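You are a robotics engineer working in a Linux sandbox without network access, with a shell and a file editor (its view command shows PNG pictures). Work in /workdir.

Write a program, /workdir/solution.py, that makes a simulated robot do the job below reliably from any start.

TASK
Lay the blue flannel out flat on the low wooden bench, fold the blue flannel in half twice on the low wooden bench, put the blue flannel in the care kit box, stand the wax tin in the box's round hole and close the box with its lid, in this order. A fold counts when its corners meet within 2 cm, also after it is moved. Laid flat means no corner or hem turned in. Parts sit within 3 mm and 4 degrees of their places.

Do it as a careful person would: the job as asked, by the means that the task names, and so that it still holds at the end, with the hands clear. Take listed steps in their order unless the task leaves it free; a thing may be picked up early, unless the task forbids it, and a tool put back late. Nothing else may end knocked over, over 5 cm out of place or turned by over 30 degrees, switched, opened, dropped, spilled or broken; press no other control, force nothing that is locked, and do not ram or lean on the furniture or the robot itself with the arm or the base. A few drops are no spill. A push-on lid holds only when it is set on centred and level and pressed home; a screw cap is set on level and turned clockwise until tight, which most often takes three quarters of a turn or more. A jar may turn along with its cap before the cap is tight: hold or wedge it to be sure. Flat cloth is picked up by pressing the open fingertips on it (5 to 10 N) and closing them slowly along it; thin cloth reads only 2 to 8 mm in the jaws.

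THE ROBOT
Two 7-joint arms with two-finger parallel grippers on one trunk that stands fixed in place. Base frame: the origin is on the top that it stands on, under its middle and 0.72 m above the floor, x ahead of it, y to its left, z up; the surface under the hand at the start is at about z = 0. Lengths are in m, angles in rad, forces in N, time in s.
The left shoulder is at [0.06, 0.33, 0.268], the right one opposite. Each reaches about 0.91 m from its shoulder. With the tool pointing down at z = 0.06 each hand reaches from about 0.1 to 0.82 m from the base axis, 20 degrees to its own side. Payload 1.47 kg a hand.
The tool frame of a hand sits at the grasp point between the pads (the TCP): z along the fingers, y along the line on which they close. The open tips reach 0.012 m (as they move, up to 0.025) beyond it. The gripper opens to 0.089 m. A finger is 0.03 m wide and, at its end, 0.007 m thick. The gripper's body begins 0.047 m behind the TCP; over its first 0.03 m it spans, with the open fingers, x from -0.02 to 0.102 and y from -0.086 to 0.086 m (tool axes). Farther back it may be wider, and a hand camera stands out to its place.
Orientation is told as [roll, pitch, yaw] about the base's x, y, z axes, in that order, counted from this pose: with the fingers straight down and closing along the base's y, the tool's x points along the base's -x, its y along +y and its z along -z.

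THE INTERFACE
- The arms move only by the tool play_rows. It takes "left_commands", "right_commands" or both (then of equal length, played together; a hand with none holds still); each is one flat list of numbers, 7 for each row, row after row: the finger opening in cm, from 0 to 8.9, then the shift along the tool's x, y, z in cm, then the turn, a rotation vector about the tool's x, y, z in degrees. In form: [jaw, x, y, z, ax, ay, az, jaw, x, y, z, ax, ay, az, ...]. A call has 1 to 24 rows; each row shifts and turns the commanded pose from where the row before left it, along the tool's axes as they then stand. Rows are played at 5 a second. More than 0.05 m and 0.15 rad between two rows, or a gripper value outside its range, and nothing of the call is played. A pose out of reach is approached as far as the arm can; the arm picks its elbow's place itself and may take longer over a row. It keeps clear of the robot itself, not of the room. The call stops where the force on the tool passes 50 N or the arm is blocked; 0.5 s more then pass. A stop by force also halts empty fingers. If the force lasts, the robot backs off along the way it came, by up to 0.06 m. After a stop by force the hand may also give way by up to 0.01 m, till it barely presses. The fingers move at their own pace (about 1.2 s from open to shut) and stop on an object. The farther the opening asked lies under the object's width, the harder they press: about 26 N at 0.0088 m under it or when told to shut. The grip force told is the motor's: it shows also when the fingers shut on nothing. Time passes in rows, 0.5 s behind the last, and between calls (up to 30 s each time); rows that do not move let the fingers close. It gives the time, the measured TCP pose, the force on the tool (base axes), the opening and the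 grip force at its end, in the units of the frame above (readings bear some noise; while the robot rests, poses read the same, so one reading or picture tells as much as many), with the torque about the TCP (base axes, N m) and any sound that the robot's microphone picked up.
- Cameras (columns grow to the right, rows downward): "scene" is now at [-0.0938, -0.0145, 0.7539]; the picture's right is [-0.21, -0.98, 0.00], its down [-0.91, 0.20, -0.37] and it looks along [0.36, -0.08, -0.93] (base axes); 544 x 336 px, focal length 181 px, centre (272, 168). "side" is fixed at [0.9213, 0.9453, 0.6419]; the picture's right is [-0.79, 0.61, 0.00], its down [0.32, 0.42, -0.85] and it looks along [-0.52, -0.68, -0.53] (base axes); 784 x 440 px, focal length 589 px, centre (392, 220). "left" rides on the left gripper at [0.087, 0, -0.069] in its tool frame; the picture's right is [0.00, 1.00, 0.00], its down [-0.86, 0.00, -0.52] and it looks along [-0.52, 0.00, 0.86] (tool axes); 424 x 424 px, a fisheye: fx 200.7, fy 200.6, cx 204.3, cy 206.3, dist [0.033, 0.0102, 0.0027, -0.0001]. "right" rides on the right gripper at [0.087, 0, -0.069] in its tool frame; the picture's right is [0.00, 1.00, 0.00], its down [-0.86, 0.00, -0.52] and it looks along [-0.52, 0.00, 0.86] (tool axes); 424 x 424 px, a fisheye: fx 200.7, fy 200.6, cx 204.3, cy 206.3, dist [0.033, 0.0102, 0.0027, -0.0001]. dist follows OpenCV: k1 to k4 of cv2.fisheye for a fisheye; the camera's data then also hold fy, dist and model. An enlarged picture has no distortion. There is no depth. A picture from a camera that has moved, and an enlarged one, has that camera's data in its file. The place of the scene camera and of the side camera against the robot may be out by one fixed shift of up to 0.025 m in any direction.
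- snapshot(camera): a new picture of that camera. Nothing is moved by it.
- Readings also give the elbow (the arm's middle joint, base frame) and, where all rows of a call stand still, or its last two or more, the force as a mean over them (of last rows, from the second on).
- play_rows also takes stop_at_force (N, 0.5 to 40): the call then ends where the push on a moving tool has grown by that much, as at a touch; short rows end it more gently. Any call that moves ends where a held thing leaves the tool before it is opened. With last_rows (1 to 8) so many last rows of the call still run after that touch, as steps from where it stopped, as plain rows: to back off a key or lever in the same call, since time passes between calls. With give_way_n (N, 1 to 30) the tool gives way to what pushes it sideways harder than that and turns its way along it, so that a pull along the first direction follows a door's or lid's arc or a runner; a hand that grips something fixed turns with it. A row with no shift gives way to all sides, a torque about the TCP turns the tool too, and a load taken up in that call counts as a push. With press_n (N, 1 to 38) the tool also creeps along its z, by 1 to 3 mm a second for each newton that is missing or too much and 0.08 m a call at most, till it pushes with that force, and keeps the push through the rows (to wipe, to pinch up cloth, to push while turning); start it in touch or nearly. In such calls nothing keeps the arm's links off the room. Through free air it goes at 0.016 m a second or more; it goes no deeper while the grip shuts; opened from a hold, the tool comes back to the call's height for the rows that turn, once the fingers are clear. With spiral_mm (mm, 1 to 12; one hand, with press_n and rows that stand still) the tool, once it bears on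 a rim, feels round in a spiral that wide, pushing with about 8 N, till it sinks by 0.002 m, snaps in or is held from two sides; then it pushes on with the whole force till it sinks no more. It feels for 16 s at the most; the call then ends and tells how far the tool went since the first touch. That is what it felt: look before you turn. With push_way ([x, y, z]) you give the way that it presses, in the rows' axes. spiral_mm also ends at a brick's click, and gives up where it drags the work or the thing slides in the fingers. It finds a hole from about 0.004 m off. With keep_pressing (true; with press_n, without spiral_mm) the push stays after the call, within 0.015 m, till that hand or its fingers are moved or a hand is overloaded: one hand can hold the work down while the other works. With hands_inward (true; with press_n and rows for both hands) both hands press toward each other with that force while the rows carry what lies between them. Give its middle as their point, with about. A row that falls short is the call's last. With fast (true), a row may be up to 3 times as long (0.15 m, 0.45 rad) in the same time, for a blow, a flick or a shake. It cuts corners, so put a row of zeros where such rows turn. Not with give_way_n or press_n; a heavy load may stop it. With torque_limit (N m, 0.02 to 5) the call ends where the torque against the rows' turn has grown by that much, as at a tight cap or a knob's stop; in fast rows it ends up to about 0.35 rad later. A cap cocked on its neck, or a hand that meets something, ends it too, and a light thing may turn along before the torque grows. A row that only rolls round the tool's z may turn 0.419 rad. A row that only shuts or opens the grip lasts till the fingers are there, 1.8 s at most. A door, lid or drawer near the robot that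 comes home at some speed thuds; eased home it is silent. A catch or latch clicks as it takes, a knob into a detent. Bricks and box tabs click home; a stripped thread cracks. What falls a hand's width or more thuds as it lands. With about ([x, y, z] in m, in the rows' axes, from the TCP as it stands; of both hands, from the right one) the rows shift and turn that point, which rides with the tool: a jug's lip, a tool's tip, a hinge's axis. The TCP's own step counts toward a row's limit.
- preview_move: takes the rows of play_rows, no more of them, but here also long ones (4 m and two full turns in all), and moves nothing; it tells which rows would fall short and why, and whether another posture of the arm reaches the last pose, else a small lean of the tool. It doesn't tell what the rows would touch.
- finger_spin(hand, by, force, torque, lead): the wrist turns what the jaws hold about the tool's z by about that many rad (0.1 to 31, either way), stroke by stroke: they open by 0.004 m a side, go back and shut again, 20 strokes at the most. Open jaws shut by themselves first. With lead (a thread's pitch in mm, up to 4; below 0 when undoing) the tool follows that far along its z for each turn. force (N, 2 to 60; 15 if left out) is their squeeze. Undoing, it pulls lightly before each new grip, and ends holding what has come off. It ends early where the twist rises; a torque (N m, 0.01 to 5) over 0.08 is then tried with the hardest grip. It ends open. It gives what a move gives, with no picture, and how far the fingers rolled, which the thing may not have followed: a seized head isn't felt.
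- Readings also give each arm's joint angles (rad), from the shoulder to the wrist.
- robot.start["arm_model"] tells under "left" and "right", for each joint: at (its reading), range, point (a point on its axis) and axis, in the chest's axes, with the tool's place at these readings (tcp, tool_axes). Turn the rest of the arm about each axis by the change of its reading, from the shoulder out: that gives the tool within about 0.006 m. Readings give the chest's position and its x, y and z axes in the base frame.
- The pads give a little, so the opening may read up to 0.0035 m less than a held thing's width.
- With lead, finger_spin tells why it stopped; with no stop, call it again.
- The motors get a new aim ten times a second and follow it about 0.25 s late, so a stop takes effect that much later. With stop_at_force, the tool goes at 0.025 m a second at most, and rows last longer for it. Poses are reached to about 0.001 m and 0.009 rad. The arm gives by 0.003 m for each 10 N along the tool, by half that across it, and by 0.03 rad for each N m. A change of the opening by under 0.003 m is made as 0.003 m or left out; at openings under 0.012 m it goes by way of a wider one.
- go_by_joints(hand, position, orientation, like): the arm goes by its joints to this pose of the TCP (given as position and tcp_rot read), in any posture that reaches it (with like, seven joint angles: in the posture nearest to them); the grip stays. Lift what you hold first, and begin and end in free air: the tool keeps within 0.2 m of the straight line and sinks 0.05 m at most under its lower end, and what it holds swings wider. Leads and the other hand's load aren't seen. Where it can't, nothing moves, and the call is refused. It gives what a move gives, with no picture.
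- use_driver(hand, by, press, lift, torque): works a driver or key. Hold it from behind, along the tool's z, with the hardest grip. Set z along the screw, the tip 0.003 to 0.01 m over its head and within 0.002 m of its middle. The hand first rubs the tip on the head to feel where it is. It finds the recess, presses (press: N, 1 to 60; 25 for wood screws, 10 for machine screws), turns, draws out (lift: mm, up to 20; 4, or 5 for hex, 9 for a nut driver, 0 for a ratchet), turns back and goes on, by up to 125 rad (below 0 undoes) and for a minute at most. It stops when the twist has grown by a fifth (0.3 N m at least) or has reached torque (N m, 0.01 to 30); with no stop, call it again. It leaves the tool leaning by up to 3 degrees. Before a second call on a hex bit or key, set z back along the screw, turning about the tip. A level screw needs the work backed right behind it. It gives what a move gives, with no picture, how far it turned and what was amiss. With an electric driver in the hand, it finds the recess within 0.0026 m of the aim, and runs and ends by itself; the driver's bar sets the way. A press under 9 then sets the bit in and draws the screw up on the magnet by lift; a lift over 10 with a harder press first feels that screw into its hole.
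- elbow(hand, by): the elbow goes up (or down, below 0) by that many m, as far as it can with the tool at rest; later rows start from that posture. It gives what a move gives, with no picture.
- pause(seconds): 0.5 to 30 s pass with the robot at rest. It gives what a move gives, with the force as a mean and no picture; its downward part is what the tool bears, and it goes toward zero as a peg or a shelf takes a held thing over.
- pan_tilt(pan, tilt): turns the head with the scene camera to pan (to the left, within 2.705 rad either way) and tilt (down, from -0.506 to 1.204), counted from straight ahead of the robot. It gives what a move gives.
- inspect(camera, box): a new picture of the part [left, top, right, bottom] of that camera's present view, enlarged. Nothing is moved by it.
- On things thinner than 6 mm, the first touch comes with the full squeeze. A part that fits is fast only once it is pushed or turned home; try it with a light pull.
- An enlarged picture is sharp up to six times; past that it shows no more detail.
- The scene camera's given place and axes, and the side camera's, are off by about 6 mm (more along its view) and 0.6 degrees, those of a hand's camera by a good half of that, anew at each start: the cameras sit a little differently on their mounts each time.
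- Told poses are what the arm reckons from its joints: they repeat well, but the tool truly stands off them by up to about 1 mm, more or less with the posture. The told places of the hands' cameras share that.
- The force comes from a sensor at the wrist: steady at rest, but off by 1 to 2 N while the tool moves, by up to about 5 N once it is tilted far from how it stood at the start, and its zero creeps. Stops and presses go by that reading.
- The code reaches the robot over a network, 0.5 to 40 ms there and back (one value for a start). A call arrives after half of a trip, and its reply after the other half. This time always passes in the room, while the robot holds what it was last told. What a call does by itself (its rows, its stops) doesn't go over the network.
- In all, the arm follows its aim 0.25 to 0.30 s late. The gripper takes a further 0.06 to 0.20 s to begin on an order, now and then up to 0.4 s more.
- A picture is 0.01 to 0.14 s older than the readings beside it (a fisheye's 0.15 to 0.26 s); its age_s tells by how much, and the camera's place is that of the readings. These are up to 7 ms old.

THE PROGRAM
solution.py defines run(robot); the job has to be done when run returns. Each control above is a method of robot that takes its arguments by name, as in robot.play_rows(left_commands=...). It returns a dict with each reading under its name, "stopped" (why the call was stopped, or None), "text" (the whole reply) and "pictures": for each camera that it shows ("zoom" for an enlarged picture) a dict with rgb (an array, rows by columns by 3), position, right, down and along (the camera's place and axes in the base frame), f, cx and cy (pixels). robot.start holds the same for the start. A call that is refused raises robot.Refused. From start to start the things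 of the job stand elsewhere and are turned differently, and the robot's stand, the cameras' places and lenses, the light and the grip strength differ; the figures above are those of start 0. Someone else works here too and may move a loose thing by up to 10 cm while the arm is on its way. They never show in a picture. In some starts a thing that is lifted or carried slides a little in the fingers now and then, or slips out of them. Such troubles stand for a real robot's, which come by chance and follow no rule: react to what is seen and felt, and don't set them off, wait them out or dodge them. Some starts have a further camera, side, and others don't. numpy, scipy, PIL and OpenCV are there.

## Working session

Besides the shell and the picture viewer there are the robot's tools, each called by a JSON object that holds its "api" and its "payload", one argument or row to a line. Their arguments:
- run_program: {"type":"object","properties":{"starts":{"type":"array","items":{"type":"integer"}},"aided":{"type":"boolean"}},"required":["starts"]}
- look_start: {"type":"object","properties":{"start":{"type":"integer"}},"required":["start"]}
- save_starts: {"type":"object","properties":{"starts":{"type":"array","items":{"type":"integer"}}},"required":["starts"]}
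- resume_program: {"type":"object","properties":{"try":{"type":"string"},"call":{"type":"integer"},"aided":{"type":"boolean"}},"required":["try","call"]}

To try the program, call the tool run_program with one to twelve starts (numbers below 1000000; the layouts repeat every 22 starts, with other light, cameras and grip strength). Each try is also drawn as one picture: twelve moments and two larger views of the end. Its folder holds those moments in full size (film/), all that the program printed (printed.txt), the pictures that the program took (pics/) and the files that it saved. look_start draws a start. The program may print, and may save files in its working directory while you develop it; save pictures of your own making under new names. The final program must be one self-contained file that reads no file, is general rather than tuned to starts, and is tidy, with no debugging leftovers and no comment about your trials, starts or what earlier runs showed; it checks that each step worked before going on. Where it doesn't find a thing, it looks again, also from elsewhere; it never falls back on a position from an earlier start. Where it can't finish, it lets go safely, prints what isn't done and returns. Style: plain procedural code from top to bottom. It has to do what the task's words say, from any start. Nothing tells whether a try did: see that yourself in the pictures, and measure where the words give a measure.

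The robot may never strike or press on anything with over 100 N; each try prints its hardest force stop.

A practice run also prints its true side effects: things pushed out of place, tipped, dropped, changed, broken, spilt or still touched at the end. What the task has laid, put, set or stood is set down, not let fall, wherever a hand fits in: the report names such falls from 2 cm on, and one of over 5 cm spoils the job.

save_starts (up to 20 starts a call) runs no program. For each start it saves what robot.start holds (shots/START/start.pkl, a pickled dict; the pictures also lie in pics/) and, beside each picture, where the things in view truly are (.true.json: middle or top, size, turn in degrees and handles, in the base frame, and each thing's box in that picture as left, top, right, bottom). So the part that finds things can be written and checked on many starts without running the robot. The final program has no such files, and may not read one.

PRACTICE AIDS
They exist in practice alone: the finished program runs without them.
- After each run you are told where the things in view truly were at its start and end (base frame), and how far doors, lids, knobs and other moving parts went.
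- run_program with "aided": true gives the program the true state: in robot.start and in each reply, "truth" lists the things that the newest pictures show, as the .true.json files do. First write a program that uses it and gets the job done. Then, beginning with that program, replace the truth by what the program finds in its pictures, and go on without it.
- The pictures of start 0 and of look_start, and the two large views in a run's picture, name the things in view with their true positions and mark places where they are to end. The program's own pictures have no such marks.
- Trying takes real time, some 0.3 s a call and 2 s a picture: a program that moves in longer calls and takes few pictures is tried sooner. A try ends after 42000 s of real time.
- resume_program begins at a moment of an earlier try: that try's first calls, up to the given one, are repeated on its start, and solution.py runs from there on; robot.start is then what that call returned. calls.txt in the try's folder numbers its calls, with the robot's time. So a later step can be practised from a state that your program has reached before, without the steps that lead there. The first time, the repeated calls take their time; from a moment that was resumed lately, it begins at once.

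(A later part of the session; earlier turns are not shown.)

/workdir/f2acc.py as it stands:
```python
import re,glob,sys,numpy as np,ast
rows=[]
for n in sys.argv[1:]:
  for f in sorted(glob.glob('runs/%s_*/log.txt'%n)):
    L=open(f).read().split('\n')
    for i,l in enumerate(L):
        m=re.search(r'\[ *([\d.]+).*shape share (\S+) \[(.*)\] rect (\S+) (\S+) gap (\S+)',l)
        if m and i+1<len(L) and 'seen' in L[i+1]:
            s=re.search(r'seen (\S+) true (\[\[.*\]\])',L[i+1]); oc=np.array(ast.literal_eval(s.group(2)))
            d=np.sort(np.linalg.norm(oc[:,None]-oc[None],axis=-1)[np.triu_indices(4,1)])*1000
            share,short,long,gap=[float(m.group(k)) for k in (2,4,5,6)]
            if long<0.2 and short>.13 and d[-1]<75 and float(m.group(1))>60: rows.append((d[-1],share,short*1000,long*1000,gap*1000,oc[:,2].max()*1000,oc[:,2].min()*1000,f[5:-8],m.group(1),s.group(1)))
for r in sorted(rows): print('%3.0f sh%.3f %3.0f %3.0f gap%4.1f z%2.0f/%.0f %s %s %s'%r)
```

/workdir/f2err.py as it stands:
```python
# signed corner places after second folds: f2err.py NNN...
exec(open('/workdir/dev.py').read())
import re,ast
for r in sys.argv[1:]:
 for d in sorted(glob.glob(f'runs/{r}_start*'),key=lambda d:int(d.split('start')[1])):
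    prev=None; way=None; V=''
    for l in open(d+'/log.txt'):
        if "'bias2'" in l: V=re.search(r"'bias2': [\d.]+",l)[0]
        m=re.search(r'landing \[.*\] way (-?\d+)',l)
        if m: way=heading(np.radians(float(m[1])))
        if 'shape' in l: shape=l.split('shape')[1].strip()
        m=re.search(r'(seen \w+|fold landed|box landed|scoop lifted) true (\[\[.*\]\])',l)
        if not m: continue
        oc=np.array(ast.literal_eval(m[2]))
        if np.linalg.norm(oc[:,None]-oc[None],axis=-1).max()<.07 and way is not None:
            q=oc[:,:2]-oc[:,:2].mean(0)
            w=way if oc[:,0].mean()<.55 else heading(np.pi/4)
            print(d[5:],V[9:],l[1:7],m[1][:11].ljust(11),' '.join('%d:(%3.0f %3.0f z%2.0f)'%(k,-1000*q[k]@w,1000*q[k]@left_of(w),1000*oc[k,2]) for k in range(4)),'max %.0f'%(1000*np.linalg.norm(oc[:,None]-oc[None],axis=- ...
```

```bash
cd /workdir; python3 f2acc.py 037 038 039 040 043 044 045 046 047 048 | awk '{print}' | head -150
```

```text
  7 sh0.256 151 151 gap 2.4 z13/7 048_start19 271.1 2
  8 sh0.249 148 151 gap 2.4 z12/6 045_start16 620.3 2
  8 sh0.254 150 150 gap 5.1 z14/6 043_start13 268.2 2
  8 sh0.268 152 156 gap 3.3 z 7/1 039_start10 382.4 2
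  9 sh0.257 151 152 gap 4.9 z13/7 040_start19 253.0 2
  9 sh0.259 152 153 gap 4.9 z10/6 046_start7 295.9 2
 10 sh0.272 153 158 gap 3.2 z 6/1 046_start7 256.0 2
 10 sh0.268 152 156 gap 3.8 z 8/1 039_start19 244.8 2
 10 sh0.255 151 151 gap 2.0 z11/6 045_start13 614.3 2
 10 sh0.255 149 151 gap 3.8 z15/7 040_start10 315.4 2
 10 sh0.270 154 159 gap 2.5 z 7/1 047_start8 311.5 2
 10 sh0.271 154 159 gap 2.5 z 9/1 047_start8 298.2 2
 11 sh0.274 156 158 gap 1.5 z 4/1 045_start13 588.6 2
 11 sh0.270 153 157 gap 2.7 z 8/1 046_start7 242.8 2
 11 sh0.278 157 158 gap 4.9 z 9/2 039_start13 248.7 2
 11 sh0.276 156 158 gap 2.1 z 7/1 039_start2 345.9 2
 11 sh0.273 156 157 gap 2.2 z 7/1 045_start16 595.5 2
 11 sh0.267 153 157 gap 2.5 z 7/1 040_start2 282.2 2
 12 sh0.264 151 154 gap 3.6 z 8/1 039_start21 257.6 2
 12 sh0.255 150 153 gap 6.9 z14/6 043_start4 343.9 2
 12 sh0.269 154 156 gap10.1 z 9/2 039_start9 265.0 2
 12 sh0.264 153 156 gap 9.1 z 9/1 044_start20 253.0 2
 12 sh0.256 150 151 gap 2.5 z12/6 046_start7 282.8 2
 12 sh0.272 156 161 gap 5.3 z15/6 040_start3 312.6 2
 13 sh0.274 155 158 gap 2.2 z11/1 043_start19 325.9 2
 13 sh0.258 150 152 gap 3.0 z18/6 040_start18 273.3 2
 13 sh0.273 154 158 gap 1.7 z 8/2 040_start19 229.2 2
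 13 sh0.272 157 157 gap 6.7 z 8/1 044_start13 255.3 2
 13 sh0.277 157 158 gap 4.1 z 9/1 048_start8 260.7 2
 13 sh0.265 152 157 gap 7.2 z13/6 039_start13 272.8 2
 13 sh0.273 155 159 gap 2.3 z 9/1 043_start13 242.9 2
 13 sh0.258 150 154 gap 5.9 z16/6 043_start19 349.4 2
 13 sh0.270 154 156 gap 2.2 z 9/1 040_start10 289.3 2
 14 sh0.264 152 157 gap 6.7 z11/6 046_start17 319.8 2
 14 sh0.268 152 158 gap 6.2 z 9/6 046_start17 332.8 2
 14 sh0.253 150 153 gap13.5 z14/7 039_start9 289.4 None
 15 sh0.256 150 154 gap 3.7 z12/7 046_start15 391.6 2
 15 sh0.273 156 157 gap 1.7 z10/1 043_start15 338.5 2
 15 sh0.261 152 153 gap 5.7 z19/6 040_start21 262.6 2
 15 sh0.269 155 156 gap 7.6 z 7/1 038_start13 267.4 2
 16 sh0.252 148 153 gap 3.3 z14/7 046_start15 378.8 2
 16 sh0.276 155 158 gap 1.9 z 9/3 038_start20 461.4 2
 16 sh0.254 151 151 gap 5.1 z15/6 043_start15 366.7 2
 16 sh0.260 151 160 gap 7.5 z12/6 037_start10 380.7 2
 17 sh0.258 152 152 gap 5.5 z12/6 039_start19 268.6 2
 17 sh0.271 157 159 gap 8.3 z12/1 043_start20 450.9 2
 17 sh0.270 155 156 gap 3.5 z13/1 040_start21 237.7 2
 17 sh0.251 152 153 gap 5.9 z12/6 039_start21 284.7 2
 17 sh0.272 155 158 gap 4.2 z 7/1 048_start13 258.2 2
 17 sh0.271 156 160 gap 7.4 z 6/1 048_start9 252.7 2
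 18 sh0.269 156 156 gap 4.8 z10/1 043_start10 449.1 2
 18 sh0.267 151 161 gap 7.1 z13/6 038_start13 301.6 2
 18 sh0.271 153 156 gap 2.5 z13/1 040_start18 246.9 2
 18 sh0.268 155 155 gap 6.0 z11/1 043_start4 318.1 2
 18 sh0.270 155 158 gap 2.9 z 7/1 048_start19 245.3 2
 18 sh0.270 156 158 gap 3.0 z10/1 048_start19 231.9 2
 18 sh0.274 156 163 gap 7.8 z10/2 044_start10 297.4 None
 18 sh0.265 157 158 gap15.2 z14/9 043_start10 475.6 2
 18 sh0.267 151 156 gap 1.8 z 6/1 044_start16 250.6 2
 19 sh0.263 151 157 gap 4.4 z11/7 039_start2 370.8 2
 19 sh0.260 150 156 gap 5.8 z13/6 040_start2 307.1 2
 19 sh0.276 157 159 gap 6.2 z 4/1 046_start17 279.6 2
 19 sh0.275 156 161 gap10.6 z11/4 037_start5 256.7 2
 20 sh0.269 154 158 gap 9.2 z12/1 044_start21 293.1 2
 20 sh0.282 157 161 gap 6.6 z 7/1 037_start7 254.3 2
 20 sh0.262 150 158 gap 5.0 z15/7 039_start10 409.1 2
 20 sh0.274 156 157 gap 5.5 z19/1 038_start19 273.8 2
 20 sh0.274 154 158 gap 3.0 z 6/1 048_start16 313.4 2
 20 sh0.276 158 159 gap 6.3 z 3/1 046_start17 293.0 2
 20 sh0.253 152 154 gap 8.2 z17/6 043_start20 478.7 2
 21 sh0.261 155 159 gap10.1 z13/9 037_start4 240.6 2
 21 sh0.270 152 156 gap 3.2 z19/2 039_start16 287.7 2
 22 sh0.259 152 154 gap 5.0 z24/7 038_start19 308.4 2
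 22 sh0.276 157 162 gap12.3 z 3/1 048_start11 258.1 None
 22 sh0.277 158 164 gap11.5 z 3/1 044_start20 432.8 None
 23 sh0.281 161 162 gap12.9 z 6/1 046_start14 568.2 None
 23 sh0.276 160 160 gap 8.2 z 5/1 046_start15 337.8 2
 23 sh0.270 154 158 gap 2.0 z21/1 040_start15 391.0 2
 23 sh0.280 158 161 gap 6.1 z 4/1 044_start3 315.1 None
 23 sh0.276 160 160 gap 9.3 z 4/1 046_start15 351.2 2
 23 sh0.279 157 161 gap 3.6 z 6/1 048_start1 262.1 None
 23 sh0.276 156 161 gap16.0 z 4/1 046_start11 517.7 None
 24 sh0.276 156 162 gap 3.5 z 9/1 043_start8 254.6 None
 24 sh0.280 157 160 gap 3.5 z19/1 046_start22 571.6 2
 25 sh0.277 158 165 gap16.8 z 2/1 044_start20 469.5 None
 25 sh0.271 155 162 gap 4.3 z15/7 037_start5 284.8 2
 25 sh0.278 158 166 gap14.0 z 2/1 044_start20 498.0 None
 26 sh0.278 158 162 gap11.0 z 7/1 037_start10 352.2 2
 26 sh0.279 158 167 gap13.2 z 1/1 044_start20 537.7 None
 26 sh0.277 159 161 gap11.2 z 4/1 046_start11 268.6 None
 27 sh0.251 150 151 gap 4.2 z24/7 040_start15 419.5 2
 28 sh0.266 157 157 gap 5.2 z 5/1 047_start16 308.3 2
 28 sh0.267 157 158 gap 4.5 z 7/1 047_start16 295.0 2
 28 sh0.286 162 167 gap13.0 z 8/2 038_start14 299.1 None
 28 sh0.278 154 162 gap 7.1 z 6/2 046_start12 277.5 None
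 28 sh0.263 152 164 gap 8.5 z12/6 038_start4 328.5 2
 28 sh0.273 158 162 gap 8.3 z 8/1 037_start4 214.1 2
 28 sh0.281 160 165 gap15.8 z 4/1 038_start12 260.5 None
 29 sh0.278 153 168 gap17.4 z 8/1 046_start22 293.5 None
 29 sh0.274 156 161 gap 4.5 z17/1 048_start4 260.3 2
 29 sh0.274 156 160 gap 5.2 z 6/3 037_start11 287.4 2
 31 sh0.278 158 158 gap 2.7 z 9/1 040_start3 286.2 2
 31 sh0.267 157 164 gap11.9 z 5/1 038_start4 292.8 2
 32 sh0.290 160 170 gap14.6 z14/1 039_start17 297.0 None
 35 sh0.282 160 165 gap 7.6 z 5/1 039_start6 299.7 None
 35 sh0.262 150 158 gap 6.1 z23/7 039_start16 312.5 2
 37 sh0.293 159 178 gap 7.6 z 9/1 046_start14 299.2 None
 38 sh0.284 153 166 gap 3.5 z12/6 037_start7 281.1 None
 40 sh0.290 160 167 gap 6.3 z23/1 037_start3 376.5 None
 40 sh0.283 161 173 gap14.0 z 4/1 046_start0 247.7 None
 43 sh0.292 157 169 gap13.5 z12/1 039_start3 323.5 None
 45 sh0.277 155 162 gap 2.6 z13/10 037_start11 312.6 2
 45 sh0.287 168 171 gap 9.1 z 4/1 046_start23 259.7 None
 51 sh0.291 165 181 gap13.6 z 5/1 044_start19 510.4 None
 51 sh0.292 165 181 gap14.4 z 5/1 044_start19 541.2 None
 52 sh0.281 154 181 gap 9.0 z 7/1 045_start21 544.9 None
 52 sh0.281 156 180 gap 9.7 z 7/1 045_start21 509.1 None
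 52 sh0.276 154 178 gap 8.6 z 8/1 045_start21 441.6 None
 52 sh0.281 157 181 gap10.0 z 7/1 045_start21 473.0 None
 54 sh0.292 161 186 gap 1.6 z11/1 038_start18 296.3 None
 54 sh0.295 166 186 gap11.0 z 3/1 044_start19 273.7 None
 54 sh0.262 159 189 gap 7.4 z 6/1 046_start23 456.2 None
 56 sh0.296 163 189 gap 3.6 z11/1 038_start18 249.2 None
 65 sh0.306 165 187 gap 4.2 z 4/1 043_start16 461.4 None
 67 sh0.305 169 187 gap 3.0 z 4/1 040_start9 305.7 None
 73 sh0.212 132 185 gap10.3 z 3/1 046_start0 401.8 None
```

```bash
cd /workdir; python3 f2err.py 039 040 043 044 045 046 047 048 | cut -c1-170 | grep -v "scoop lifted" | head -190
```

```text
039_start2 0.0  336.2 fold landed 0:(  4   2 z 3) 1:(  2  -4 z 2) 2:( -6  -1 z 1) 3:(  1   3 z 7) max 10 
039_start2 0.0  345.9 seen 2      0:(  4   2 z 3) 1:(  1  -4 z 2) 2:( -7  -0 z 1) 3:(  2   2 z 7) max 11 566] rect 0.156 0.158 gap 0.0021
039_start2 0.0  359.9 scoop lifte 0:(  6   1 z 3) 1:(  3  -4 z 2) 2:( -4  -1 z 1) 3:( -5   4 z 6) max 13 
039_start2 0.0  365.1 box landed  0:(  8  -1 z10) 1:(  4  -2 z 8) 2:( -0   1 z 7) 3:(-11   2 z12) max 20 
039_start2 0.0  370.8 seen 2      0:(  7  -1 z10) 1:(  4  -2 z 8) 2:( -0   1 z 7) 3:(-11   3 z11) max 19 556] rect 0.151 0.157 gap 0.0044
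039_start3 0.0  311.4 fold landed 0:(  2 -12 z11) 1:(-27   4 z 1) 2:( 11   4 z 1) 3:( 14   3 z 7) max 42 
039_start3 0.0  323.5 seen None   0:(  1 -12 z12) 1:(-28   4 z 1) 2:( 12   4 z 1) 3:( 15   3 z 8) max 43 585] rect 0.157 0.169 gap 0.0135
039_start6 0.0  290.6 fold landed 0:( 14  -6 z 1) 1:( -1  -1 z 2) 2:(-18   7 z 2) 3:(  5   0 z 5) max 35 
039_start6 0.0  299.7 seen None   0:( 14  -6 z 1) 1:( -1  -2 z 2) 2:(-18   7 z 2) 3:(  5   1 z 5) max 35 646] rect 0.160 0.165 gap 0.0076
039_start9 0.0  255.4 fold landed 0:(  4   1 z 6) 1:(  2  -3 z 4) 2:( -7   4 z 2) 3:(  1  -2 z 9) max 12 
039_start9 0.0  265.0 seen 2      0:(  4   1 z 6) 1:(  2  -3 z 4) 2:( -7   4 z 2) 3:(  1  -1 z 9) max 12 553] rect 0.154 0.156 gap 0.0101
039_start9 0.0  278.3 scoop lifte 0:(  4   1 z 6) 1:(  2  -4 z 4) 2:( -6   5 z 2) 3:( -0  -2 z 9) max 12 
039_start9 0.0  283.4 box landed  0:(  2   1 z11) 1:( -1  -1 z 9) 2:( -2   6 z 7) 3:(  1  -6 z14) max 15 
039_start9 0.0  289.4 seen None   0:(  2   0 z11) 1:( -1  -1 z 9) 2:( -2   6 z 7) 3:(  1  -6 z14) max 14 499] rect 0.150 0.153 gap 0.0135
039_start10 0.0  371.4 fold landed 0:(  3   1 z 2) 1:( -2  -2 z 2) 2:( -4  -0 z 1) 3:(  2   1 z 6) max 8 
039_start10 0.0  382.4 seen 2      0:(  3   2 z 2) 1:( -2  -2 z 2) 2:( -4  -0 z 1) 3:(  2   0 z 7) max 8 54 ] rect 0.152 0.156 gap 0.0033
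039_start10 0.0  397.6 scoop lifte 0:(  6   1 z 2) 1:(  1  -2 z 2) 2:( -2   0 z 1) 3:( -5   1 z10) max 14 
039_start10 0.0  403.0 box landed  0:(  7   1 z 9) 1:(  4  -4 z 8) 2:(  1   2 z 7) 3:(-11   1 z15) max 19 
039_start10 0.0  409.1 seen 2      0:(  8   1 z 9) 1:(  3  -4 z 8) 2:(  1   2 z 7) 3:(-11   1 z15) max 20 547] rect 0.150 0.158 gap 0.0050
039_start13 0.0  238.1 fold landed 0:(  4   2 z 4) 1:(  1  -5 z 2) 2:( -6   4 z 1) 3:(  1  -1 z 9) max 12 
039_start13 0.0  248.7 seen 2      0:(  4   2 z 4) 1:(  1  -5 z 2) 2:( -6   4 z 2) 3:(  1  -1 z 9) max 11 572] rect 0.157 0.158 gap 0.0049
039_start13 0.0  261.7 scoop lifte 0:(  4   1 z 4) 1:(  1  -5 z 2) 2:( -5   4 z 1) 3:(  1  -1 z 8) max 11 
039_start13 0.0  266.6 box landed  0:(  2   2 z 9) 1:(  0  -3 z 8) 2:( -5   4 z 6) 3:(  2  -4 z13) max 13 
039_start13 0.0  272.8 seen 2      0:(  2   2 z 9) 1:(  0  -3 z 8) 2:( -5   4 z 6) 3:(  2  -4 z13) max 13 518] rect 0.152 0.157 gap 0.0072
039_start16 0.0  276.8 fold landed 0:(  4   4 z 5) 1:(  6  -1 z 3) 2:( -4   2 z 2) 3:( -7  -6 z19) max 21 
039_start16 0.0  287.7 seen 2      0:(  4   3 z 5) 1:(  7  -0 z 3) 2:( -4   2 z 2) 3:( -6  -5 z19) max 21 533] rect 0.152 0.156 gap 0.0032
039_start16 0.0  301.4 scoop lifte 0:(  8   2 z 5) 1:( 10  -1 z 3) 2:( -1   1 z 2) 3:(-16  -2 z18) max 30 
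039_start16 0.0  306.6 box landed  0:( 11   1 z11) 1:( 11   1 z 9) 2:(  1   2 z 7) 3:(-22  -4 z23) max 36 
039_start16 0.0  312.5 seen 2      0:( 10   1 z11) 1:( 10   1 z 9) 2:(  1   2 z 7) 3:(-21  -3 z23) max 35 571] rect 0.150 0.158 gap 0.0061
039_start17 0.0  283.3 fold landed 0:( -0  -2 z14) 1:(-11  -4 z 1) 2:( -4  -4 z 1) 3:( 15  11 z 9) max 32 
039_start17 0.0  297.0 seen None   0:( -0  -2 z14) 1:(-11  -4 z 1) 2:( -4  -4 z 1) 3:( 15  11 z 9) max 32 679] rect 0.160 0.170 gap 0.0146
039_start19 0.0  234.4 fold landed 0:(  2   4 z 3) 1:( -0  -5 z 2) 2:( -4   1 z 1) 3:(  2  -0 z 8) max 9 
039_start19 0.0  244.8 seen 2      0:(  3   4 z 3) 1:( -1  -5 z 2) 2:( -4   1 z 1) 3:(  2  -0 z 8) max 10 532] rect 0.152 0.156 gap 0.0038
039_start19 0.0  257.9 scoop lifte 0:(  6   3 z 3) 1:(  2  -6 z 2) 2:( -1   0 z 1) 3:( -6   2 z 8) max 13 
039_start19 0.0  262.9 box landed  0:(  5   2 z 9) 1:(  3  -5 z 8) 2:(  3  -1 z 6) 3:(-11   4 z12) max 18 
039_start19 0.0  268.6 seen 2      0:(  5   2 z 9) 1:(  3  -5 z 8) 2:(  2  -1 z 6) 3:(-10   4 z12) max 17 493] rect 0.152 0.152 gap 0.0055
039_start21 0.0  247.8 fold landed 0:(  3   2 z 1) 1:(  2  -4 z 1) 2:( -6   4 z 1) 3:(  1  -2 z 8) max 12 
039_start21 0.0  257.6 seen 2      0:(  4   2 z 1) 1:(  2  -4 z 1) 2:( -7   4 z 1) 3:(  1  -2 z 8) max 12 538] rect 0.151 0.154 gap 0.0036
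039_start21 0.0  273.2 scoop lifte 0:(  7   1 z 1) 1:(  4  -5 z 1) 2:( -4   3 z 1) 3:( -7   0 z 8) max 16 
039_start21 0.0  278.2 box landed  0:(  7   1 z 8) 1:(  5  -2 z 7) 2:(  0   5 z 7) 3:(-12  -3 z11) max 19 
039_start21 0.0  284.7 seen 2      0:(  6   1 z 8) 1:(  5  -2 z 7) 2:( -0   4 z 6) 3:(-10  -3 z12) max 17 519] rect 0.152 0.153 gap 0.0059
040_start2 0.0  272.6 fold landed 0:(  3   2 z 3) 1:(  2  -6 z 2) 2:( -5   2 z 1) 3:(  1   2 z 7) max 11 
040_start2 0.0  282.2 seen 2      0:(  3   3 z 3) 1:(  2  -6 z 2) 2:( -6   2 z 1) 3:(  1   1 z 7) max 11 547] rect 0.153 0.157 gap 0.0025
040_start2 0.0  296.1 scoop lifte 0:(  6   2 z 3) 1:(  4  -7 z 2) 2:( -4   2 z 1) 3:( -6   3 z 7) max 15 
040_start2 0.0  301.4 box landed  0:(  8   1 z 8) 1:(  5  -5 z 7) 2:( -2   2 z 6) 3:(-11   2 z13) max 20 
040_start2 0.0  307.1 seen 2      0:(  8   1 z 8) 1:(  5  -5 z 7) 2:( -2   2 z 6) 3:(-11   2 z13) max 19 539] rect 0.150 0.156 gap 0.0058
040_start3 0.0  277.1 fold landed 0:(  7  -4 z 9) 1:(-20   8 z 1) 2:(  4  -0 z 1) 3:(  8  -4 z 7) max 31 
040_start3 0.0  286.2 seen 2      0:(  7  -4 z 9) 1:(-20   8 z 1) 2:(  5  -1 z 1) 3:(  8  -3 z 7) max 31 576] rect 0.158 0.158 gap 0.0027
040_start3 0.0  301.0 scoop lifte 0:(  8  -5 z 8) 1:(-20   9 z 1) 2:(  5  -1 z 1) 3:(  8  -4 z 6) max 32 
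040_start3 0.0  306.0 box landed  0:(  1  -3 z15) 1:( -1   5 z 6) 2:( -0   2 z 7) 3:(  1  -3 z13) max 12 
040_start3 0.0  312.6 seen 2      0:(  1  -3 z15) 1:( -1   5 z 6) 2:( -0   2 z 7) 3:(  1  -3 z13) max 12 524] rect 0.156 0.161 gap 0.0053
040_start9 0.0  296.4 fold landed 0:(-15 -22 z 3) 1:(-20 -26 z 1) 2:( 16  20 z 1) 3:( 19  28 z 3) max 67 
040_start9 0.0  305.7 seen None   0:(-14 -22 z 4) 1:(-21 -26 z 1) 2:( 16  20 z 1) 3:( 19  28 z 4) max 67 65 ] rect 0.169 0.187 gap 0.0030
040_start10 0.0  278.4 fold landed 0:(  6   2 z 3) 1:(  1  -2 z 2) 2:( -7  -1 z 1) 3:(  1   1 z 9) max 13 
040_start10 0.0  289.3 seen 2      0:(  5   2 z 3) 1:(  1  -2 z 2) 2:( -7  -1 z 1) 3:(  1   1 z 9) max 13 543] rect 0.154 0.156 gap 0.0022
040_start10 0.0  304.2 scoop lifte 0:(  5   2 z 3) 1:(  1  -2 z 2) 2:( -7  -1 z 1) 3:(  1   2 z 9) max 12 
040_start10 0.0  309.5 box landed  0:(  2   1 z 9) 1:(  0  -1 z 8) 2:( -2   4 z 7) 3:( -1  -3 z16) max 12 
040_start10 0.0  315.4 seen 2      0:(  2   1 z 9) 1:( -0  -1 z 7) 2:( -2   4 z 7) 3:( -0  -3 z15) max 10 491] rect 0.149 0.151 gap 0.0038
040_start15 0.0  381.9 fold landed 0:(  7   4 z 2) 1:(  4  -5 z 2) 2:( -4   2 z 1) 3:( -6  -2 z21) max 23 
040_start15 0.0  391.0 seen 2      0:(  6   4 z 2) 1:(  3  -5 z 2) 2:( -5   2 z 1) 3:( -5  -2 z21) max 23 555] rect 0.154 0.158 gap 0.0020
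040_start15 0.0  407.8 scoop lifte 0:(  7   3 z 2) 1:(  5  -5 z 2) 2:( -3   3 z 1) 3:(-10  -2 z20) max 26 
040_start15 0.0  413.2 box landed  0:(  7   3 z10) 1:(  4  -1 z 9) 2:(  4   5 z 7) 3:(-14  -7 z24) max 27 
040_start15 0.0  419.5 seen 2      0:(  6   3 z10) 1:(  4  -2 z 8) 2:(  3   5 z 7) 3:(-14  -7 z24) max 27 495] rect 0.150 0.151 gap 0.0042
040_start18 0.0  236.2 fold landed 0:(  3   1 z14) 1:(-10  -2 z 1) 2:(  3   1 z 2) 3:(  5  -0 z12) max 19 
040_start18 0.0  246.9 seen 2      0:(  2   1 z13) 1:( -9  -1 z 1) 2:(  2   1 z 2) 3:(  5  -0 z12) max 18 565] rect 0.153 0.156 gap 0.0025
040_start18 0.0  261.2 scoop lifte 0:(  3  -0 z13) 1:(-10  -0 z 1) 2:(  2   1 z 2) 3:(  5  -0 z11) max 17 
040_start18 0.0  266.5 box landed  0:(  1  -1 z18) 1:( -2   2 z 6) 2:(  1   0 z 8) 3:(  1  -1 z16) max 13 
040_start18 0.0  273.3 seen 2      0:(  1  -1 z18) 1:( -2   2 z 6) 2:(  1   0 z 8) 3:(  1  -1 z16) max 13 507] rect 0.150 0.152 gap 0.0030
040_start19 0.0  218.9 fold landed 0:(  4   5 z 2) 1:(  2  -8 z 2) 2:( -6   1 z 2) 3:(  0   2 z 7) max 13 
040_start19 0.0  229.2 seen 2      0:(  4   5 z 2) 1:(  2  -8 z 2) 2:( -6   1 z 2) 3:(  0   2 z 8) max 13 557] rect 0.154 0.158 gap 0.0017
040_start19 0.0  241.8 scoop lifte 0:(  3   4 z 2) 1:(  2  -7 z 2) 2:( -6   1 z 2) 3:(  1   2 z 8) max 12 
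040_start19 0.0  247.0 box landed  0:(  1   3 z 9) 1:(  0  -5 z 8) 2:( -2   4 z 7) 3:(  0  -2 z14) max 10 
040_start19 0.0  253.0 seen 2      0:(  1   2 z 9) 1:(  0  -5 z 7) 2:( -2   4 z 7) 3:(  0  -1 z13) max 9 503] rect 0.151 0.152 gap 0.0049
040_start21 0.0  228.8 fold landed 0:(  3  -2 z13) 1:( -8   1 z 1) 2:(  3   3 z 1) 3:(  3  -2 z10) max 17 
040_start21 0.0  237.7 seen 2      0:(  3  -1 z13) 1:( -9   1 z 1) 2:(  3   3 z 1) 3:(  2  -1 z10) max 17 559] rect 0.155 0.156 gap 0.0035
040_start21 0.0  250.1 scoop lifte 0:(  4  -1 z14) 1:( -9  -0 z 1) 2:(  3   3 z 1) 3:(  3  -1 z10) max 18 
040_start21 0.0  255.4 box landed  0:(  2  -3 z19) 1:( -2   4 z 6) 2:(  0   2 z 8) 3:( -0  -3 z16) max 15 
040_start21 0.0  262.6 seen 2      0:(  2  -3 z19) 1:( -3   4 z 6) 2:(  0   2 z 8) 3:(  0  -3 z16) max 15 506] rect 0.152 0.153 gap 0.0057
043_start4 0.0  309.0 fold landed 0:(  6  -2 z 1) 1:(  2  -1 z 1) 2:(-10   5 z 1) 3:(  1  -2 z11) max 17 
043_start4 0.0  318.1 seen 2      0:(  6  -2 z 1) 1:(  2  -1 z 1) 2:(-10   5 z 1) 3:(  2  -2 z11) max 18 534] rect 0.155 0.155 gap 0.0060
043_start4 0.0  331.4 scoop lifte 0:(  6  -2 z 1) 1:(  2  -1 z 1) 2:(-10   5 z 1) 3:(  1  -2 z10) max 17 
043_start4 0.0  336.6 box landed  0:(  3  -1 z 9) 1:(  0  -1 z 7) 2:( -3   5 z 6) 3:( -1  -4 z16) max 14 
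043_start4 0.0  343.9 seen 2      0:(  3  -1 z 9) 1:(  0  -1 z 7) 2:( -3   5 z 6) 3:(  0  -4 z14) max 12 495] rect 0.150 0.153 gap 0.0069
043_start8 0.0  243.8 fold landed 0:(  8   2 z 1) 1:(  7 -11 z 1) 2:(-12   3 z 1) 3:( -3   5 z 9) max 24 
043_start8 0.0  254.6 seen None   0:(  8   3 z 1) 1:(  7 -11 z 1) 2:(-12   4 z 1) 3:( -3   5 z 9) max 24 621] rect 0.156 0.162 gap 0.0035
043_start10 0.0  439.7 fold landed 0:(  3  -3 z 3) 1:(  3   2 z 1) 2:(-10   3 z 2) 3:(  5  -3 z10) max 18 
043_start10 0.0  449.1 seen 2      0:(  3  -3 z 3) 1:(  3   3 z 1) 2:(-11   3 z 2) 3:(  4  -2 z10) max 18 53 ] rect 0.156 0.156 gap 0.0048
043_start10 0.0  464.1 scoop lifte 0:(  4  -4 z 3) 1:(  5   3 z 2) 2:( -8   3 z 2) 3:( -1  -2 z 9) max 14 
043_start10 0.0  469.6 box landed  0:(  7  -8 z 9) 1:(  5   5 z11) 2:( -3   7 z 9) 3:( -9  -4 z14) max 18 
043_start10 0.0  475.6 seen 2      0:(  7  -8 z 9) 1:(  5   6 z11) 2:( -4   7 z 9) 3:( -8  -5 z14) max 18 536] rect 0.157 0.158 gap 0.0152
043_start13 0.0  232.7 fold landed 0:(  6   2 z 2) 1:(  3  -5 z 2) 2:( -7   0 z 1) 3:( -1   3 z 9) max 13 
043_start13 0.0  242.9 seen 2      0:(  6   2 z 2) 1:(  3  -5 z 2) 2:( -7   0 z 1) 3:( -1   3 z 9) max 13 565] rect 0.155 0.159 gap 0.0023
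043_start13 0.0  256.9 scoop lifte 0:(  5   1 z 3) 1:(  3  -5 z 2) 2:( -6   1 z 1) 3:( -1   2 z 7) max 11 
043_start13 0.0  262.1 box landed  0:(  4   1 z 9) 1:(  1  -4 z 7) 2:( -1   2 z 6) 3:( -4  -0 z16) max 11 
043_start13 0.0  268.2 seen 2      0:(  3   1 z 9) 1:(  1  -3 z 7) 2:( -2   2 z 6) 3:( -2  -1 z14) max 8 482] rect 0.150 0.150 gap 0.0051
043_start15 0.0  328.6 fold landed 0:(  4   3 z 3) 1:(  2  -8 z 2) 2:( -6   1 z 1) 3:(  1   5 z10) max 15 
043_start15 0.0  338.5 seen 2      0:(  4   3 z 3) 1:(  2  -8 z 2) 2:( -6   1 z 1) 3:(  1   5 z10) max 15 561] rect 0.156 0.157 gap 0.0017
043_start15 0.0  353.8 scoop lifte 0:(  6   2 z 3) 1:(  4  -9 z 2) 2:( -3  -0 z 1) 3:( -8   7 z 9) max 22 
043_start15 0.0  359.0 box landed  0:(  6   1 z 9) 1:(  2  -4 z 8) 2:(  2   3 z 6) 3:(-10   1 z14) max 16 
043_start15 0.0  366.7 seen 2      0:(  5   1 z 9) 1:(  2  -4 z 8) 2:(  2   3 z 6) 3:( -9   1 z15) max 16 497] rect 0.151 0.151 gap 0.0051
043_start16 0.0  451.6 fold landed 0:(-13 -21 z 4) 1:(-23 -26 z 1) 2:( 18  25 z 1) 3:( 18  22 z 2) max 65 
043_start16 0.0  461.4 seen None   0:(-13 -21 z 4) 1:(-22 -26 z 1) 2:( 18  25 z 1) 3:( 17  22 z 2) max 65 575] rect 0.165 0.187 gap 0.0042
043_start19 0.0  316.1 fold landed 0:(  6   1 z 3) 1:(  2  -4 z 2) 2:( -7   2 z 1) 3:( -1   1 z11) max 13 
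043_start19 0.0  325.9 seen 2      0:(  6   1 z 3) 1:(  1  -5 z 2) 2:( -7   2 z 1) 3:( -0   1 z11) max 13 565] rect 0.155 0.158 gap 0.0022
043_start19 0.0  338.3 scoop lifte 0:(  6   1 z 3) 1:(  2  -4 z 2) 2:( -7   2 z 1) 3:( -1   1 z10) max 13 
043_start19 0.0  343.5 box landed  0:(  2   1 z10) 1:( -0  -2 z 8) 2:( -0   5 z 6) 3:( -2  -4 z17) max 14 
043_start19 0.0  349.4 seen 2      0:(  2   1 z10) 1:( -1  -2 z 8) 2:( -1   5 z 6) 3:( -0  -4 z16) max 13 518] rect 0.150 0.154 gap 0.0059
043_start20 0.0  440.8 fold landed 0:(  7  -1 z 3) 1:(  6  -2 z 1) 2:( -7   6 z 1) 3:( -6  -3 z13) max 17 
043_start20 0.0  450.9 seen 2      0:(  8  -1 z 3) 1:(  6  -2 z 1) 2:( -7   6 z 1) 3:( -6  -3 z12) max 17 572] rect 0.157 0.159 gap 0.0083
043_start20 0.0  466.9 scoop lifte 0:(  8  -1 z 3) 1:(  7  -1 z 1) 2:( -6   6 z 1) 3:( -8  -3 z12) max 19 
043_start20 0.0  472.1 box landed  0:(  7  -0 z 8) 1:(  5   1 z 7) 2:( -3   6 z 6) 3:( -9  -7 z17) max 20 
043_start20 0.0  478.7 seen 2      0:(  8   0 z 8) 1:(  5   0 z 7) 2:( -4   6 z 6) 3:( -9  -7 z17) max 20 518] rect 0.152 0.154 gap 0.0082
044_start3 0.0  305.2 fold landed 0:(  5   5 z 3) 1:(-13  -5 z 2) 2:(  1  -6 z 2) 3:(  6   6 z 1) max 22 
044_start3 0.0  315.1 seen None   0:(  5   4 z 4) 1:(-13  -5 z 2) 2:(  1  -5 z 2) 3:(  7   6 z 1) max 23 606] rect 0.158 0.161 gap 0.0061
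044_start3 0.0  454.6 seen None   0:(  6 -13 z 1) 1:(-16 -10 z 2) 2:( -2 -10 z 2) 3:( 13  33 z 3) max 52 606] rect 0.158 0.161 gap 0.0061
044_start10 0.0  287.2 fold landed 0:(  6  -0 z 3) 1:(  1  -1 z 2) 2:( -9   6 z 2) 3:(  3  -4 z 9) max 17 
044_start10 0.0  297.4 seen None   0:(  5  -0 z 3) 1:(  1  -1 z 2) 2:(-10   6 z 2) 3:(  3  -4 z10) max 18 543] rect 0.156 0.163 gap 0.0078
044_start10 0.0  416.2 seen None   0:(  9  -5 z 4) 1:(  7  -8 z 2) 2:( -1   1 z 2) 3:(-14  13 z 1) max 30 543] rect 0.156 0.163 gap 0.0078
044_start13 0.0  244.3 fold landed 0:(  5   0 z 4) 1:(  0  -3 z 2) 2:( -7   5 z 1) 3:(  2  -2 z 8) max 13 
044_start13 0.0  255.3 seen 2      0:(  5   0 z 4) 1:(  0  -4 z 2) 2:( -7   5 z 1) 3:(  2  -1 z 8) max 13 549] rect 0.157 0.157 gap 0.0067
044_start13 0.0  394.3 seen None   0:(  4  -7 z 1) 1:(  1  -6 z 1) 2:(-11   3 z 2) 3:(  6  10 z 5) max 18 549] rect 0.157 0.157 gap 0.0067
044_start16 0.0  240.8 fold landed 0:(  6   1 z 2) 1:(  3  -2 z 1) 2:(-12  -0 z 1) 3:(  3   0 z 6) max 18 
044_start16 0.0  250.6 seen 2      0:(  6   2 z 2) 1:(  4  -2 z 1) 2:(-12   0 z 1) 3:(  3  -0 z 6) max 18 538] rect 0.151 0.156 gap 0.0018
044_start16 0.0  396.0 seen None   0:(-13   8 z 1) 1:(  6 -16 z 1) 2:( -6 -10 z 1) 3:( 13  19 z 1) max 36 538] rect 0.151 0.156 gap 0.0018
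044_start19 0.0  264.1 fold landed 0:( 20 -18 z 2) 1:( 14 -19 z 1) 2:(-17  17 z 1) 3:(-17  21 z 3) max 54 
044_start19 0.0  273.7 seen None   0:( 20 -18 z 2) 1:( 14 -19 z 1) 2:(-17  17 z 1) 3:(-17  21 z 3) max 54 689] rect 0.166 0.186 gap 0.0110
044_start19 0.0  424.0 seen None   0:( 17 -18 z 2) 1:( 12 -20 z 1) 2:(-17  17 z 1) 3:(-12  22 z 5) max 49 689] rect 0.166 0.186 gap 0.0110
044_start19 0.0  508.2 seen None   0:( 18 -17 z 2) 1:( 13 -20 z 1) 2:(-17  15 z 1) 3:(-14  22 z 5) max 51 689] rect 0.166 0.186 gap 0.0110
044_start19 0.0  510.4 seen None   0:( 18 -17 z 2) 1:( 13 -20 z 1) 2:(-17  15 z 1) 3:(-14  22 z 5) max 51 613] rect 0.165 0.181 gap 0.0136
044_start19 0.0  541.2 seen None   0:( 19 -16 z 2) 1:( 14 -19 z 1) 2:(-18  15 z 1) 3:(-15  21 z 5) max 51 632] rect 0.165 0.181 gap 0.0144
044_start20 0.0  243.7 fold landed 0:(  5   1 z 2) 1:(  1  -4 z 1) 2:( -7   3 z 1) 3:(  1   1 z 9) max 11 
044_start20 0.0  253.0 seen 2      0:(  5   1 z 2) 1:(  1  -4 z 1) 2:( -7   3 z 1) 3:(  1  -0 z 9) max 12 538] rect 0.153 0.156 gap 0.0091
044_start20 0.0  388.6 seen None   0:(  7  -2 z 2) 1:(  3  -9 z 1) 2:( -5  -2 z 1) 3:( -5  13 z 1) max 24 538] rect 0.153 0.156 gap 0.0091
044_start20 0.0  429.9 seen None   0:(  6  -2 z 2) 1:(  3  -9 z 1) 2:( -4  -2 z 1) 3:( -4  13 z 3) max 22 538] rect 0.153 0.156 gap 0.0091
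044_start20 0.0  432.8 seen None   0:(  6  -2 z 2) 1:(  3  -9 z 1) 2:( -4  -2 z 1) 3:( -4  13 z 3) max 22 614] rect 0.158 0.164 gap 0.0115
044_start20 0.0  469.5 seen None   0:(  6  -1 z 2) 1:(  4  -9 z 1) 2:( -3  -3 z 1) 3:( -7  13 z 2) max 25 545] rect 0.158 0.165 gap 0.0168
044_start20 0.0  498.0 seen None   0:(  7  -2 z 2) 1:(  2 -10 z 1) 2:( -5  -2 z 1) 3:( -5  14 z 1) max 25 598] rect 0.158 0.166 gap 0.0140
044_start20 0.0  537.7 seen None   0:(  4  -4 z 1) 1:(  1 -10 z 1) 2:( -4  -1 z 1) 3:( -0  16 z 1) max 26 568] rect 0.158 0.167 gap 0.0132
044_start21 0.0  282.2 fold landed 0:(  3  -0 z10) 1:(-13  -4 z 1) 2:(  4   2 z 3) 3:(  5   3 z 4) max 20 
044_start21 0.0  293.1 seen 2      0:(  3  -0 z12) 1:(-13  -4 z 1) 2:(  4   2 z 4) 3:(  6   3 z 4) max 20 553] rect 0.154 0.158 gap 0.0092
044_start21 0.0  418.5 seen None   0:(  3  -5 z12) 1:(-14   1 z 1) 2:(  2   5 z 1) 3:(  9  -2 z 1) max 23 553] rect 0.154 0.158 gap 0.0092
045_start3 0.0  465.7 fold landed 0:(  4   4 z 5) 1:( -8  -3 z 1) 2:(  1  -4 z 2) 3:(  2   2 z 4) max 14 
045_start3 0.0  474.7 seen None   0:(  4   4 z 5) 1:( -8  -3 z 1) 2:(  1  -4 z 2) 3:(  2   2 z 4) max 14 059] rect 0.156 0.307 gap 0.0034
045_start3 0.0  489.3 seen None   0:(  4   4 z 5) 1:( -8  -3 z 1) 2:(  2  -4 z 2) 3:(  2   2 z 4) max 14 059] rect 0.156 0.307 gap 0.0034
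045_start13 0.0  577.8 fold landed 0:(  3   2 z 2) 1:(  2  -4 z 1) 2:( -6   2 z 1) 3:(  1  -0 z 4) max 10 
045_start13 0.0  588.6 seen 2      0:(  3   2 z 2) 1:(  2  -4 z 1) 2:( -7   2 z 1) 3:(  1  -0 z 4) max 11 567] rect 0.156 0.158 gap 0.0015
045_start13 0.0  602.5 scoop lifte 0:(  3   3 z 2) 1:(  3  -4 z 1) 2:( -6   2 z 1) 3:( -0  -1 z 5) max 11 
045_start13 0.0  607.8 box landed  0:(  3   1 z 8) 1:(  2  -2 z 7) 2:(  0   0 z 6) 3:( -6   1 z11) max 10 
045_start13 0.0  614.3 seen 2      0:(  4   1 z 8) 1:(  2  -2 z 7) 2:(  0   0 z 6) 3:( -6   1 z11) max 10 495] rect 0.151 0.151 gap 0.0020
045_start13 0.0  618.5 seen None   0:(  4   1 z 8) 1:(  2  -2 z 7) 2:(  0   0 z 6) 3:( -6   1 z11) max 10 495] rect 0.151 0.151 gap 0.0020
045_start16 0.0  585.5 fold landed 0:(  3   2 z 3) 1:(  2  -4 z 2) 2:( -7   1 z 1) 3:(  1   1 z 7) max 11 
045_start16 0.0  595.5 seen 2      0:(  4   2 z 3) 1:(  2  -4 z 2) 2:( -7   1 z 1) 3:(  1   1 z 7) max 11 555] rect 0.156 0.157 gap 0.0022
045_start16 0.0  608.8 scoop lifte 0:(  3   2 z 3) 1:(  3  -4 z 2) 2:( -7   1 z 1) 3:(  0   1 z 7) max 11 
045_start16 0.0  614.2 box landed  0:(  1   2 z 9) 1:(  2  -2 z 8) 2:(  0   1 z 6) 3:( -3  -1 z12) max 7 
045_start16 0.0  620.3 seen 2      0:(  1   2 z 9) 1:(  3  -2 z 8) 2:( -0   1 z 6) 3:( -4  -1 z12) max 8 506] rect 0.148 0.151 gap 0.0024
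045_start16 0.0  624.9 seen None   0:(  1   2 z 9) 1:(  3  -2 z 8) 2:( -0   1 z 6) 3:( -4  -1 z12) max 8 506] rect 0.148 0.151 gap 0.0024
045_start21 0.0  352.2 fold landed 0:(-12  12 z 2) 1:( 23 -21 z 1) 2:( -6   5 z 2) 3:( -6   3 z 6) max 48 
045_start21 0.0  362.1 seen None   0:(-11  11 z 2) 1:( 23 -21 z 1) 2:( -6   6 z 2) 3:( -5   4 z 5) max 46 008] rect 0.152 0.301 gap 0.0049
045_start21 0.0  375.2 seen None   0:(-11  11 z 2) 1:( 22 -21 z 1) 2:( -7   5 z 1) 3:( -4   5 z 5) max 46 008] rect 0.152 0.301 gap 0.0049
045_start21 0.0  441.6 seen None   0:(  5   2 z 1) 1:(  5 -28 z 1) 2:(  1  24 z 4) 3:(-12   2 z 8) max 52 672] rect 0.154 0.178 gap 0.0086
045_start21 0.0  473.0 seen None   0:(  6   3 z 1) 1:(  8 -28 z 1) 2:( -1  23 z 5) 3:(-13   3 z 7) max 52 8  ] rect 0.157 0.181 gap 0.0100
045_start21 0.0  509.1 seen None   0:(  5   3 z 1) 1:( 10 -27 z 1) 2:( -4  22 z 4) 3:(-12   2 z 7) max 52 797] rect 0.156 0.180 gap 0.0097
045_start21 0.0  544.9 seen None   0:(  4   4 z 1) 1:( 14 -25 z 1) 2:( -7  22 z 5) 3:(-12  -0 z 7) max 52 801] rect 0.154 0.181 gap 0.0090
045_start21 0.0  604.4 seen None   0:( 10   1 z 1) 1:( 19 -30 z 1) 2:( -3  21 z 4) 3:(-27   9 z 7) max 60 801] rect 0.154 0.181 gap 0.0090
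046_start0 0.0  238.9 fold landed 0:( -6  10 z 1) 1:( 20 -20 z 1) 2:( -5   2 z 1) 3:(-10   8 z 5) max 41 
046_start0 0.0  247.7 seen None   0:( -6   9 z 1) 1:( 20 -20 z 1) 2:( -5   2 z 1) 3:( -8   9 z 4) max 40 635] rect 0.161 0.173 gap 0.0140
046_start5 0.0  452.4 seen None   0:( 28  10 z 6) 1:(-21  -2 z 1) 2:( -5  -5 z 1) 3:( -2  -3 z 1) max 50 297] rect 0.122 0.141 gap 0.0148
046_start7 0.0  231.7 fold landed 0:(  5   2 z 3) 1:(  1  -2 z 2) 2:( -6  -0 z 1) 3:(  0  -1 z 8) max 11 
046_start7 0.0  242.8 seen 2      0:(  5   2 z 2) 1:(  1  -2 z 2) 2:( -6  -0 z 1) 3:(  0  -1 z 8) max 11 554] rect 0.153 0.157 gap 0.0027
046_start7 0.0  256.0 seen 2      0:(  4   2 z 3) 1:(  0  -2 z 2) 2:( -6  -1 z 1) 3:(  1   1 z 6) max 10 542] rect 0.153 0.158 gap 0.0032
046_start7 0.0  271.5 scoop lifte 0:(  5   2 z 3) 1:(  1  -2 z 2) 2:( -4  -0 z 1) 3:( -2   0 z 7) max 10 
046_start7 0.0  276.8 box landed  0:(  5   1 z 9) 1:(  1  -2 z 8) 2:(  2   3 z 6) 3:( -8  -1 z12) max 13 
046_start7 0.0  282.8 seen 2      0:(  5   0 z 9) 1:(  1  -2 z 8) 2:(  1   2 z 6) 3:( -7  -1 z12) max 12 482] rect 0.150 0.151 gap 0.0025
046_start7 0.0  295.9 seen 2      0:(  4  -0 z 9) 1:( -0  -3 z 8) 2:(  1   2 z 6) 3:( -5   2 z10) max 9 494] rect 0.152 0.153 gap 0.0049
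046_start11 0.0  258.2 fold landed 0:(  8   1 z 1) 1:(  7 -11 z 1) 2:( -6   1 z 2) 3:(-10   9 z 4) max 27 
046_start11 0.0  268.6 seen None   0:(  9   0 z 1) 1:(  7 -11 z 1) 2:( -6   1 z 2) 3:( -9  10 z 4) max 26 581] rect 0.159 0.161 gap 0.0112
046_start11 0.0  503.4 fold landed 0:(  8   5 z 3) 1:(  9   6 z 4) 2:(-11  -9 z 1) 3:( -7  -2 z 1) max 25 
046_start11 0.0  517.7 seen None   0:(  7   4 z 3) 1:(  9   6 z 4) 2:( -9  -8 z 1) 3:( -8  -2 z 1) max 23 56 ] rect 0.156 0.161 gap 0.0160
046_start12 0.0  266.8 fold landed 0:(  0   7 z 3) 1:( 13 -13 z 2) 2:(-10   3 z 2) 3:( -4   4 z 6) max 28 
046_start12 0.0  277.5 seen None   0:(  1   7 z 3) 1:( 13 -13 z 2) 2:(-10   2 z 2) 3:( -3   4 z 6) max 28 573] rect 0.154 0.162 gap 0.0071
046_start14 0.0  289.8 fold landed 0:(  8  -7 z 1) 1:(  5  -2 z 1) 2:(-19  17 z 9) 3:(  5  -7 z 7) max 37 
046_start14 0.0  299.2 seen None   0:(  8  -7 z 1) 1:(  5  -3 z 1) 2:(-19  17 z 9) 3:(  6  -7 z 7) max 37 57 ] rect 0.159 0.178 gap 0.0076
046_start14 0.0  558.1 fold landed 0:(  7   4 z 1) 1:(  8   5 z 4) 2:( -7 -10 z 6) 3:( -8   1 z 1) max 22 
046_start14 0.0  568.2 seen None   0:(  7   4 z 1) 1:(  8   6 z 3) 2:( -7 -11 z 6) 3:( -9   1 z 1) max 23 563] rect 0.161 0.162 gap 0.0129
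046_start15 0.0  327.6 fold landed 0:(  8   3 z 1) 1:(  6  -9 z 1) 2:( -5  -3 z 1) 3:( -9   9 z 4) max 23 
046_start15 0.0  337.8 seen 2      0:(  7   4 z 1) 1:(  6 -10 z 1) 2:( -5  -2 z 1) 3:( -8   8 z 5) max 23 582] rect 0.160 0.160 gap 0.0082
046_start15 0.0  351.2 seen 2      0:(  7   3 z 1) 1:(  5 -10 z 1) 2:( -5  -3 z 1) 3:( -7   9 z 4) max 23 581] rect 0.160 0.160 gap 0.0093
046_start15 0.0  367.1 scoop lifte 0:(  8   3 z 1) 1:(  6 -10 z 1) 2:( -6  -2 z 1) 3:( -8   8 z 5) max 23 
046_start15 0.0  372.3 box landed  0:(  7   1 z 9) 1:(  2  -5 z 8) 2:( -1   4 z 7) 3:( -8   0 z14) max 16 
046_start15 0.0  378.8 seen 2      0:(  7   1 z 9) 1:(  2  -5 z 8) 2:( -1   4 z 7) 3:( -8   0 z14) max 16 505] rect 0.148 0.153 gap 0.0033
```

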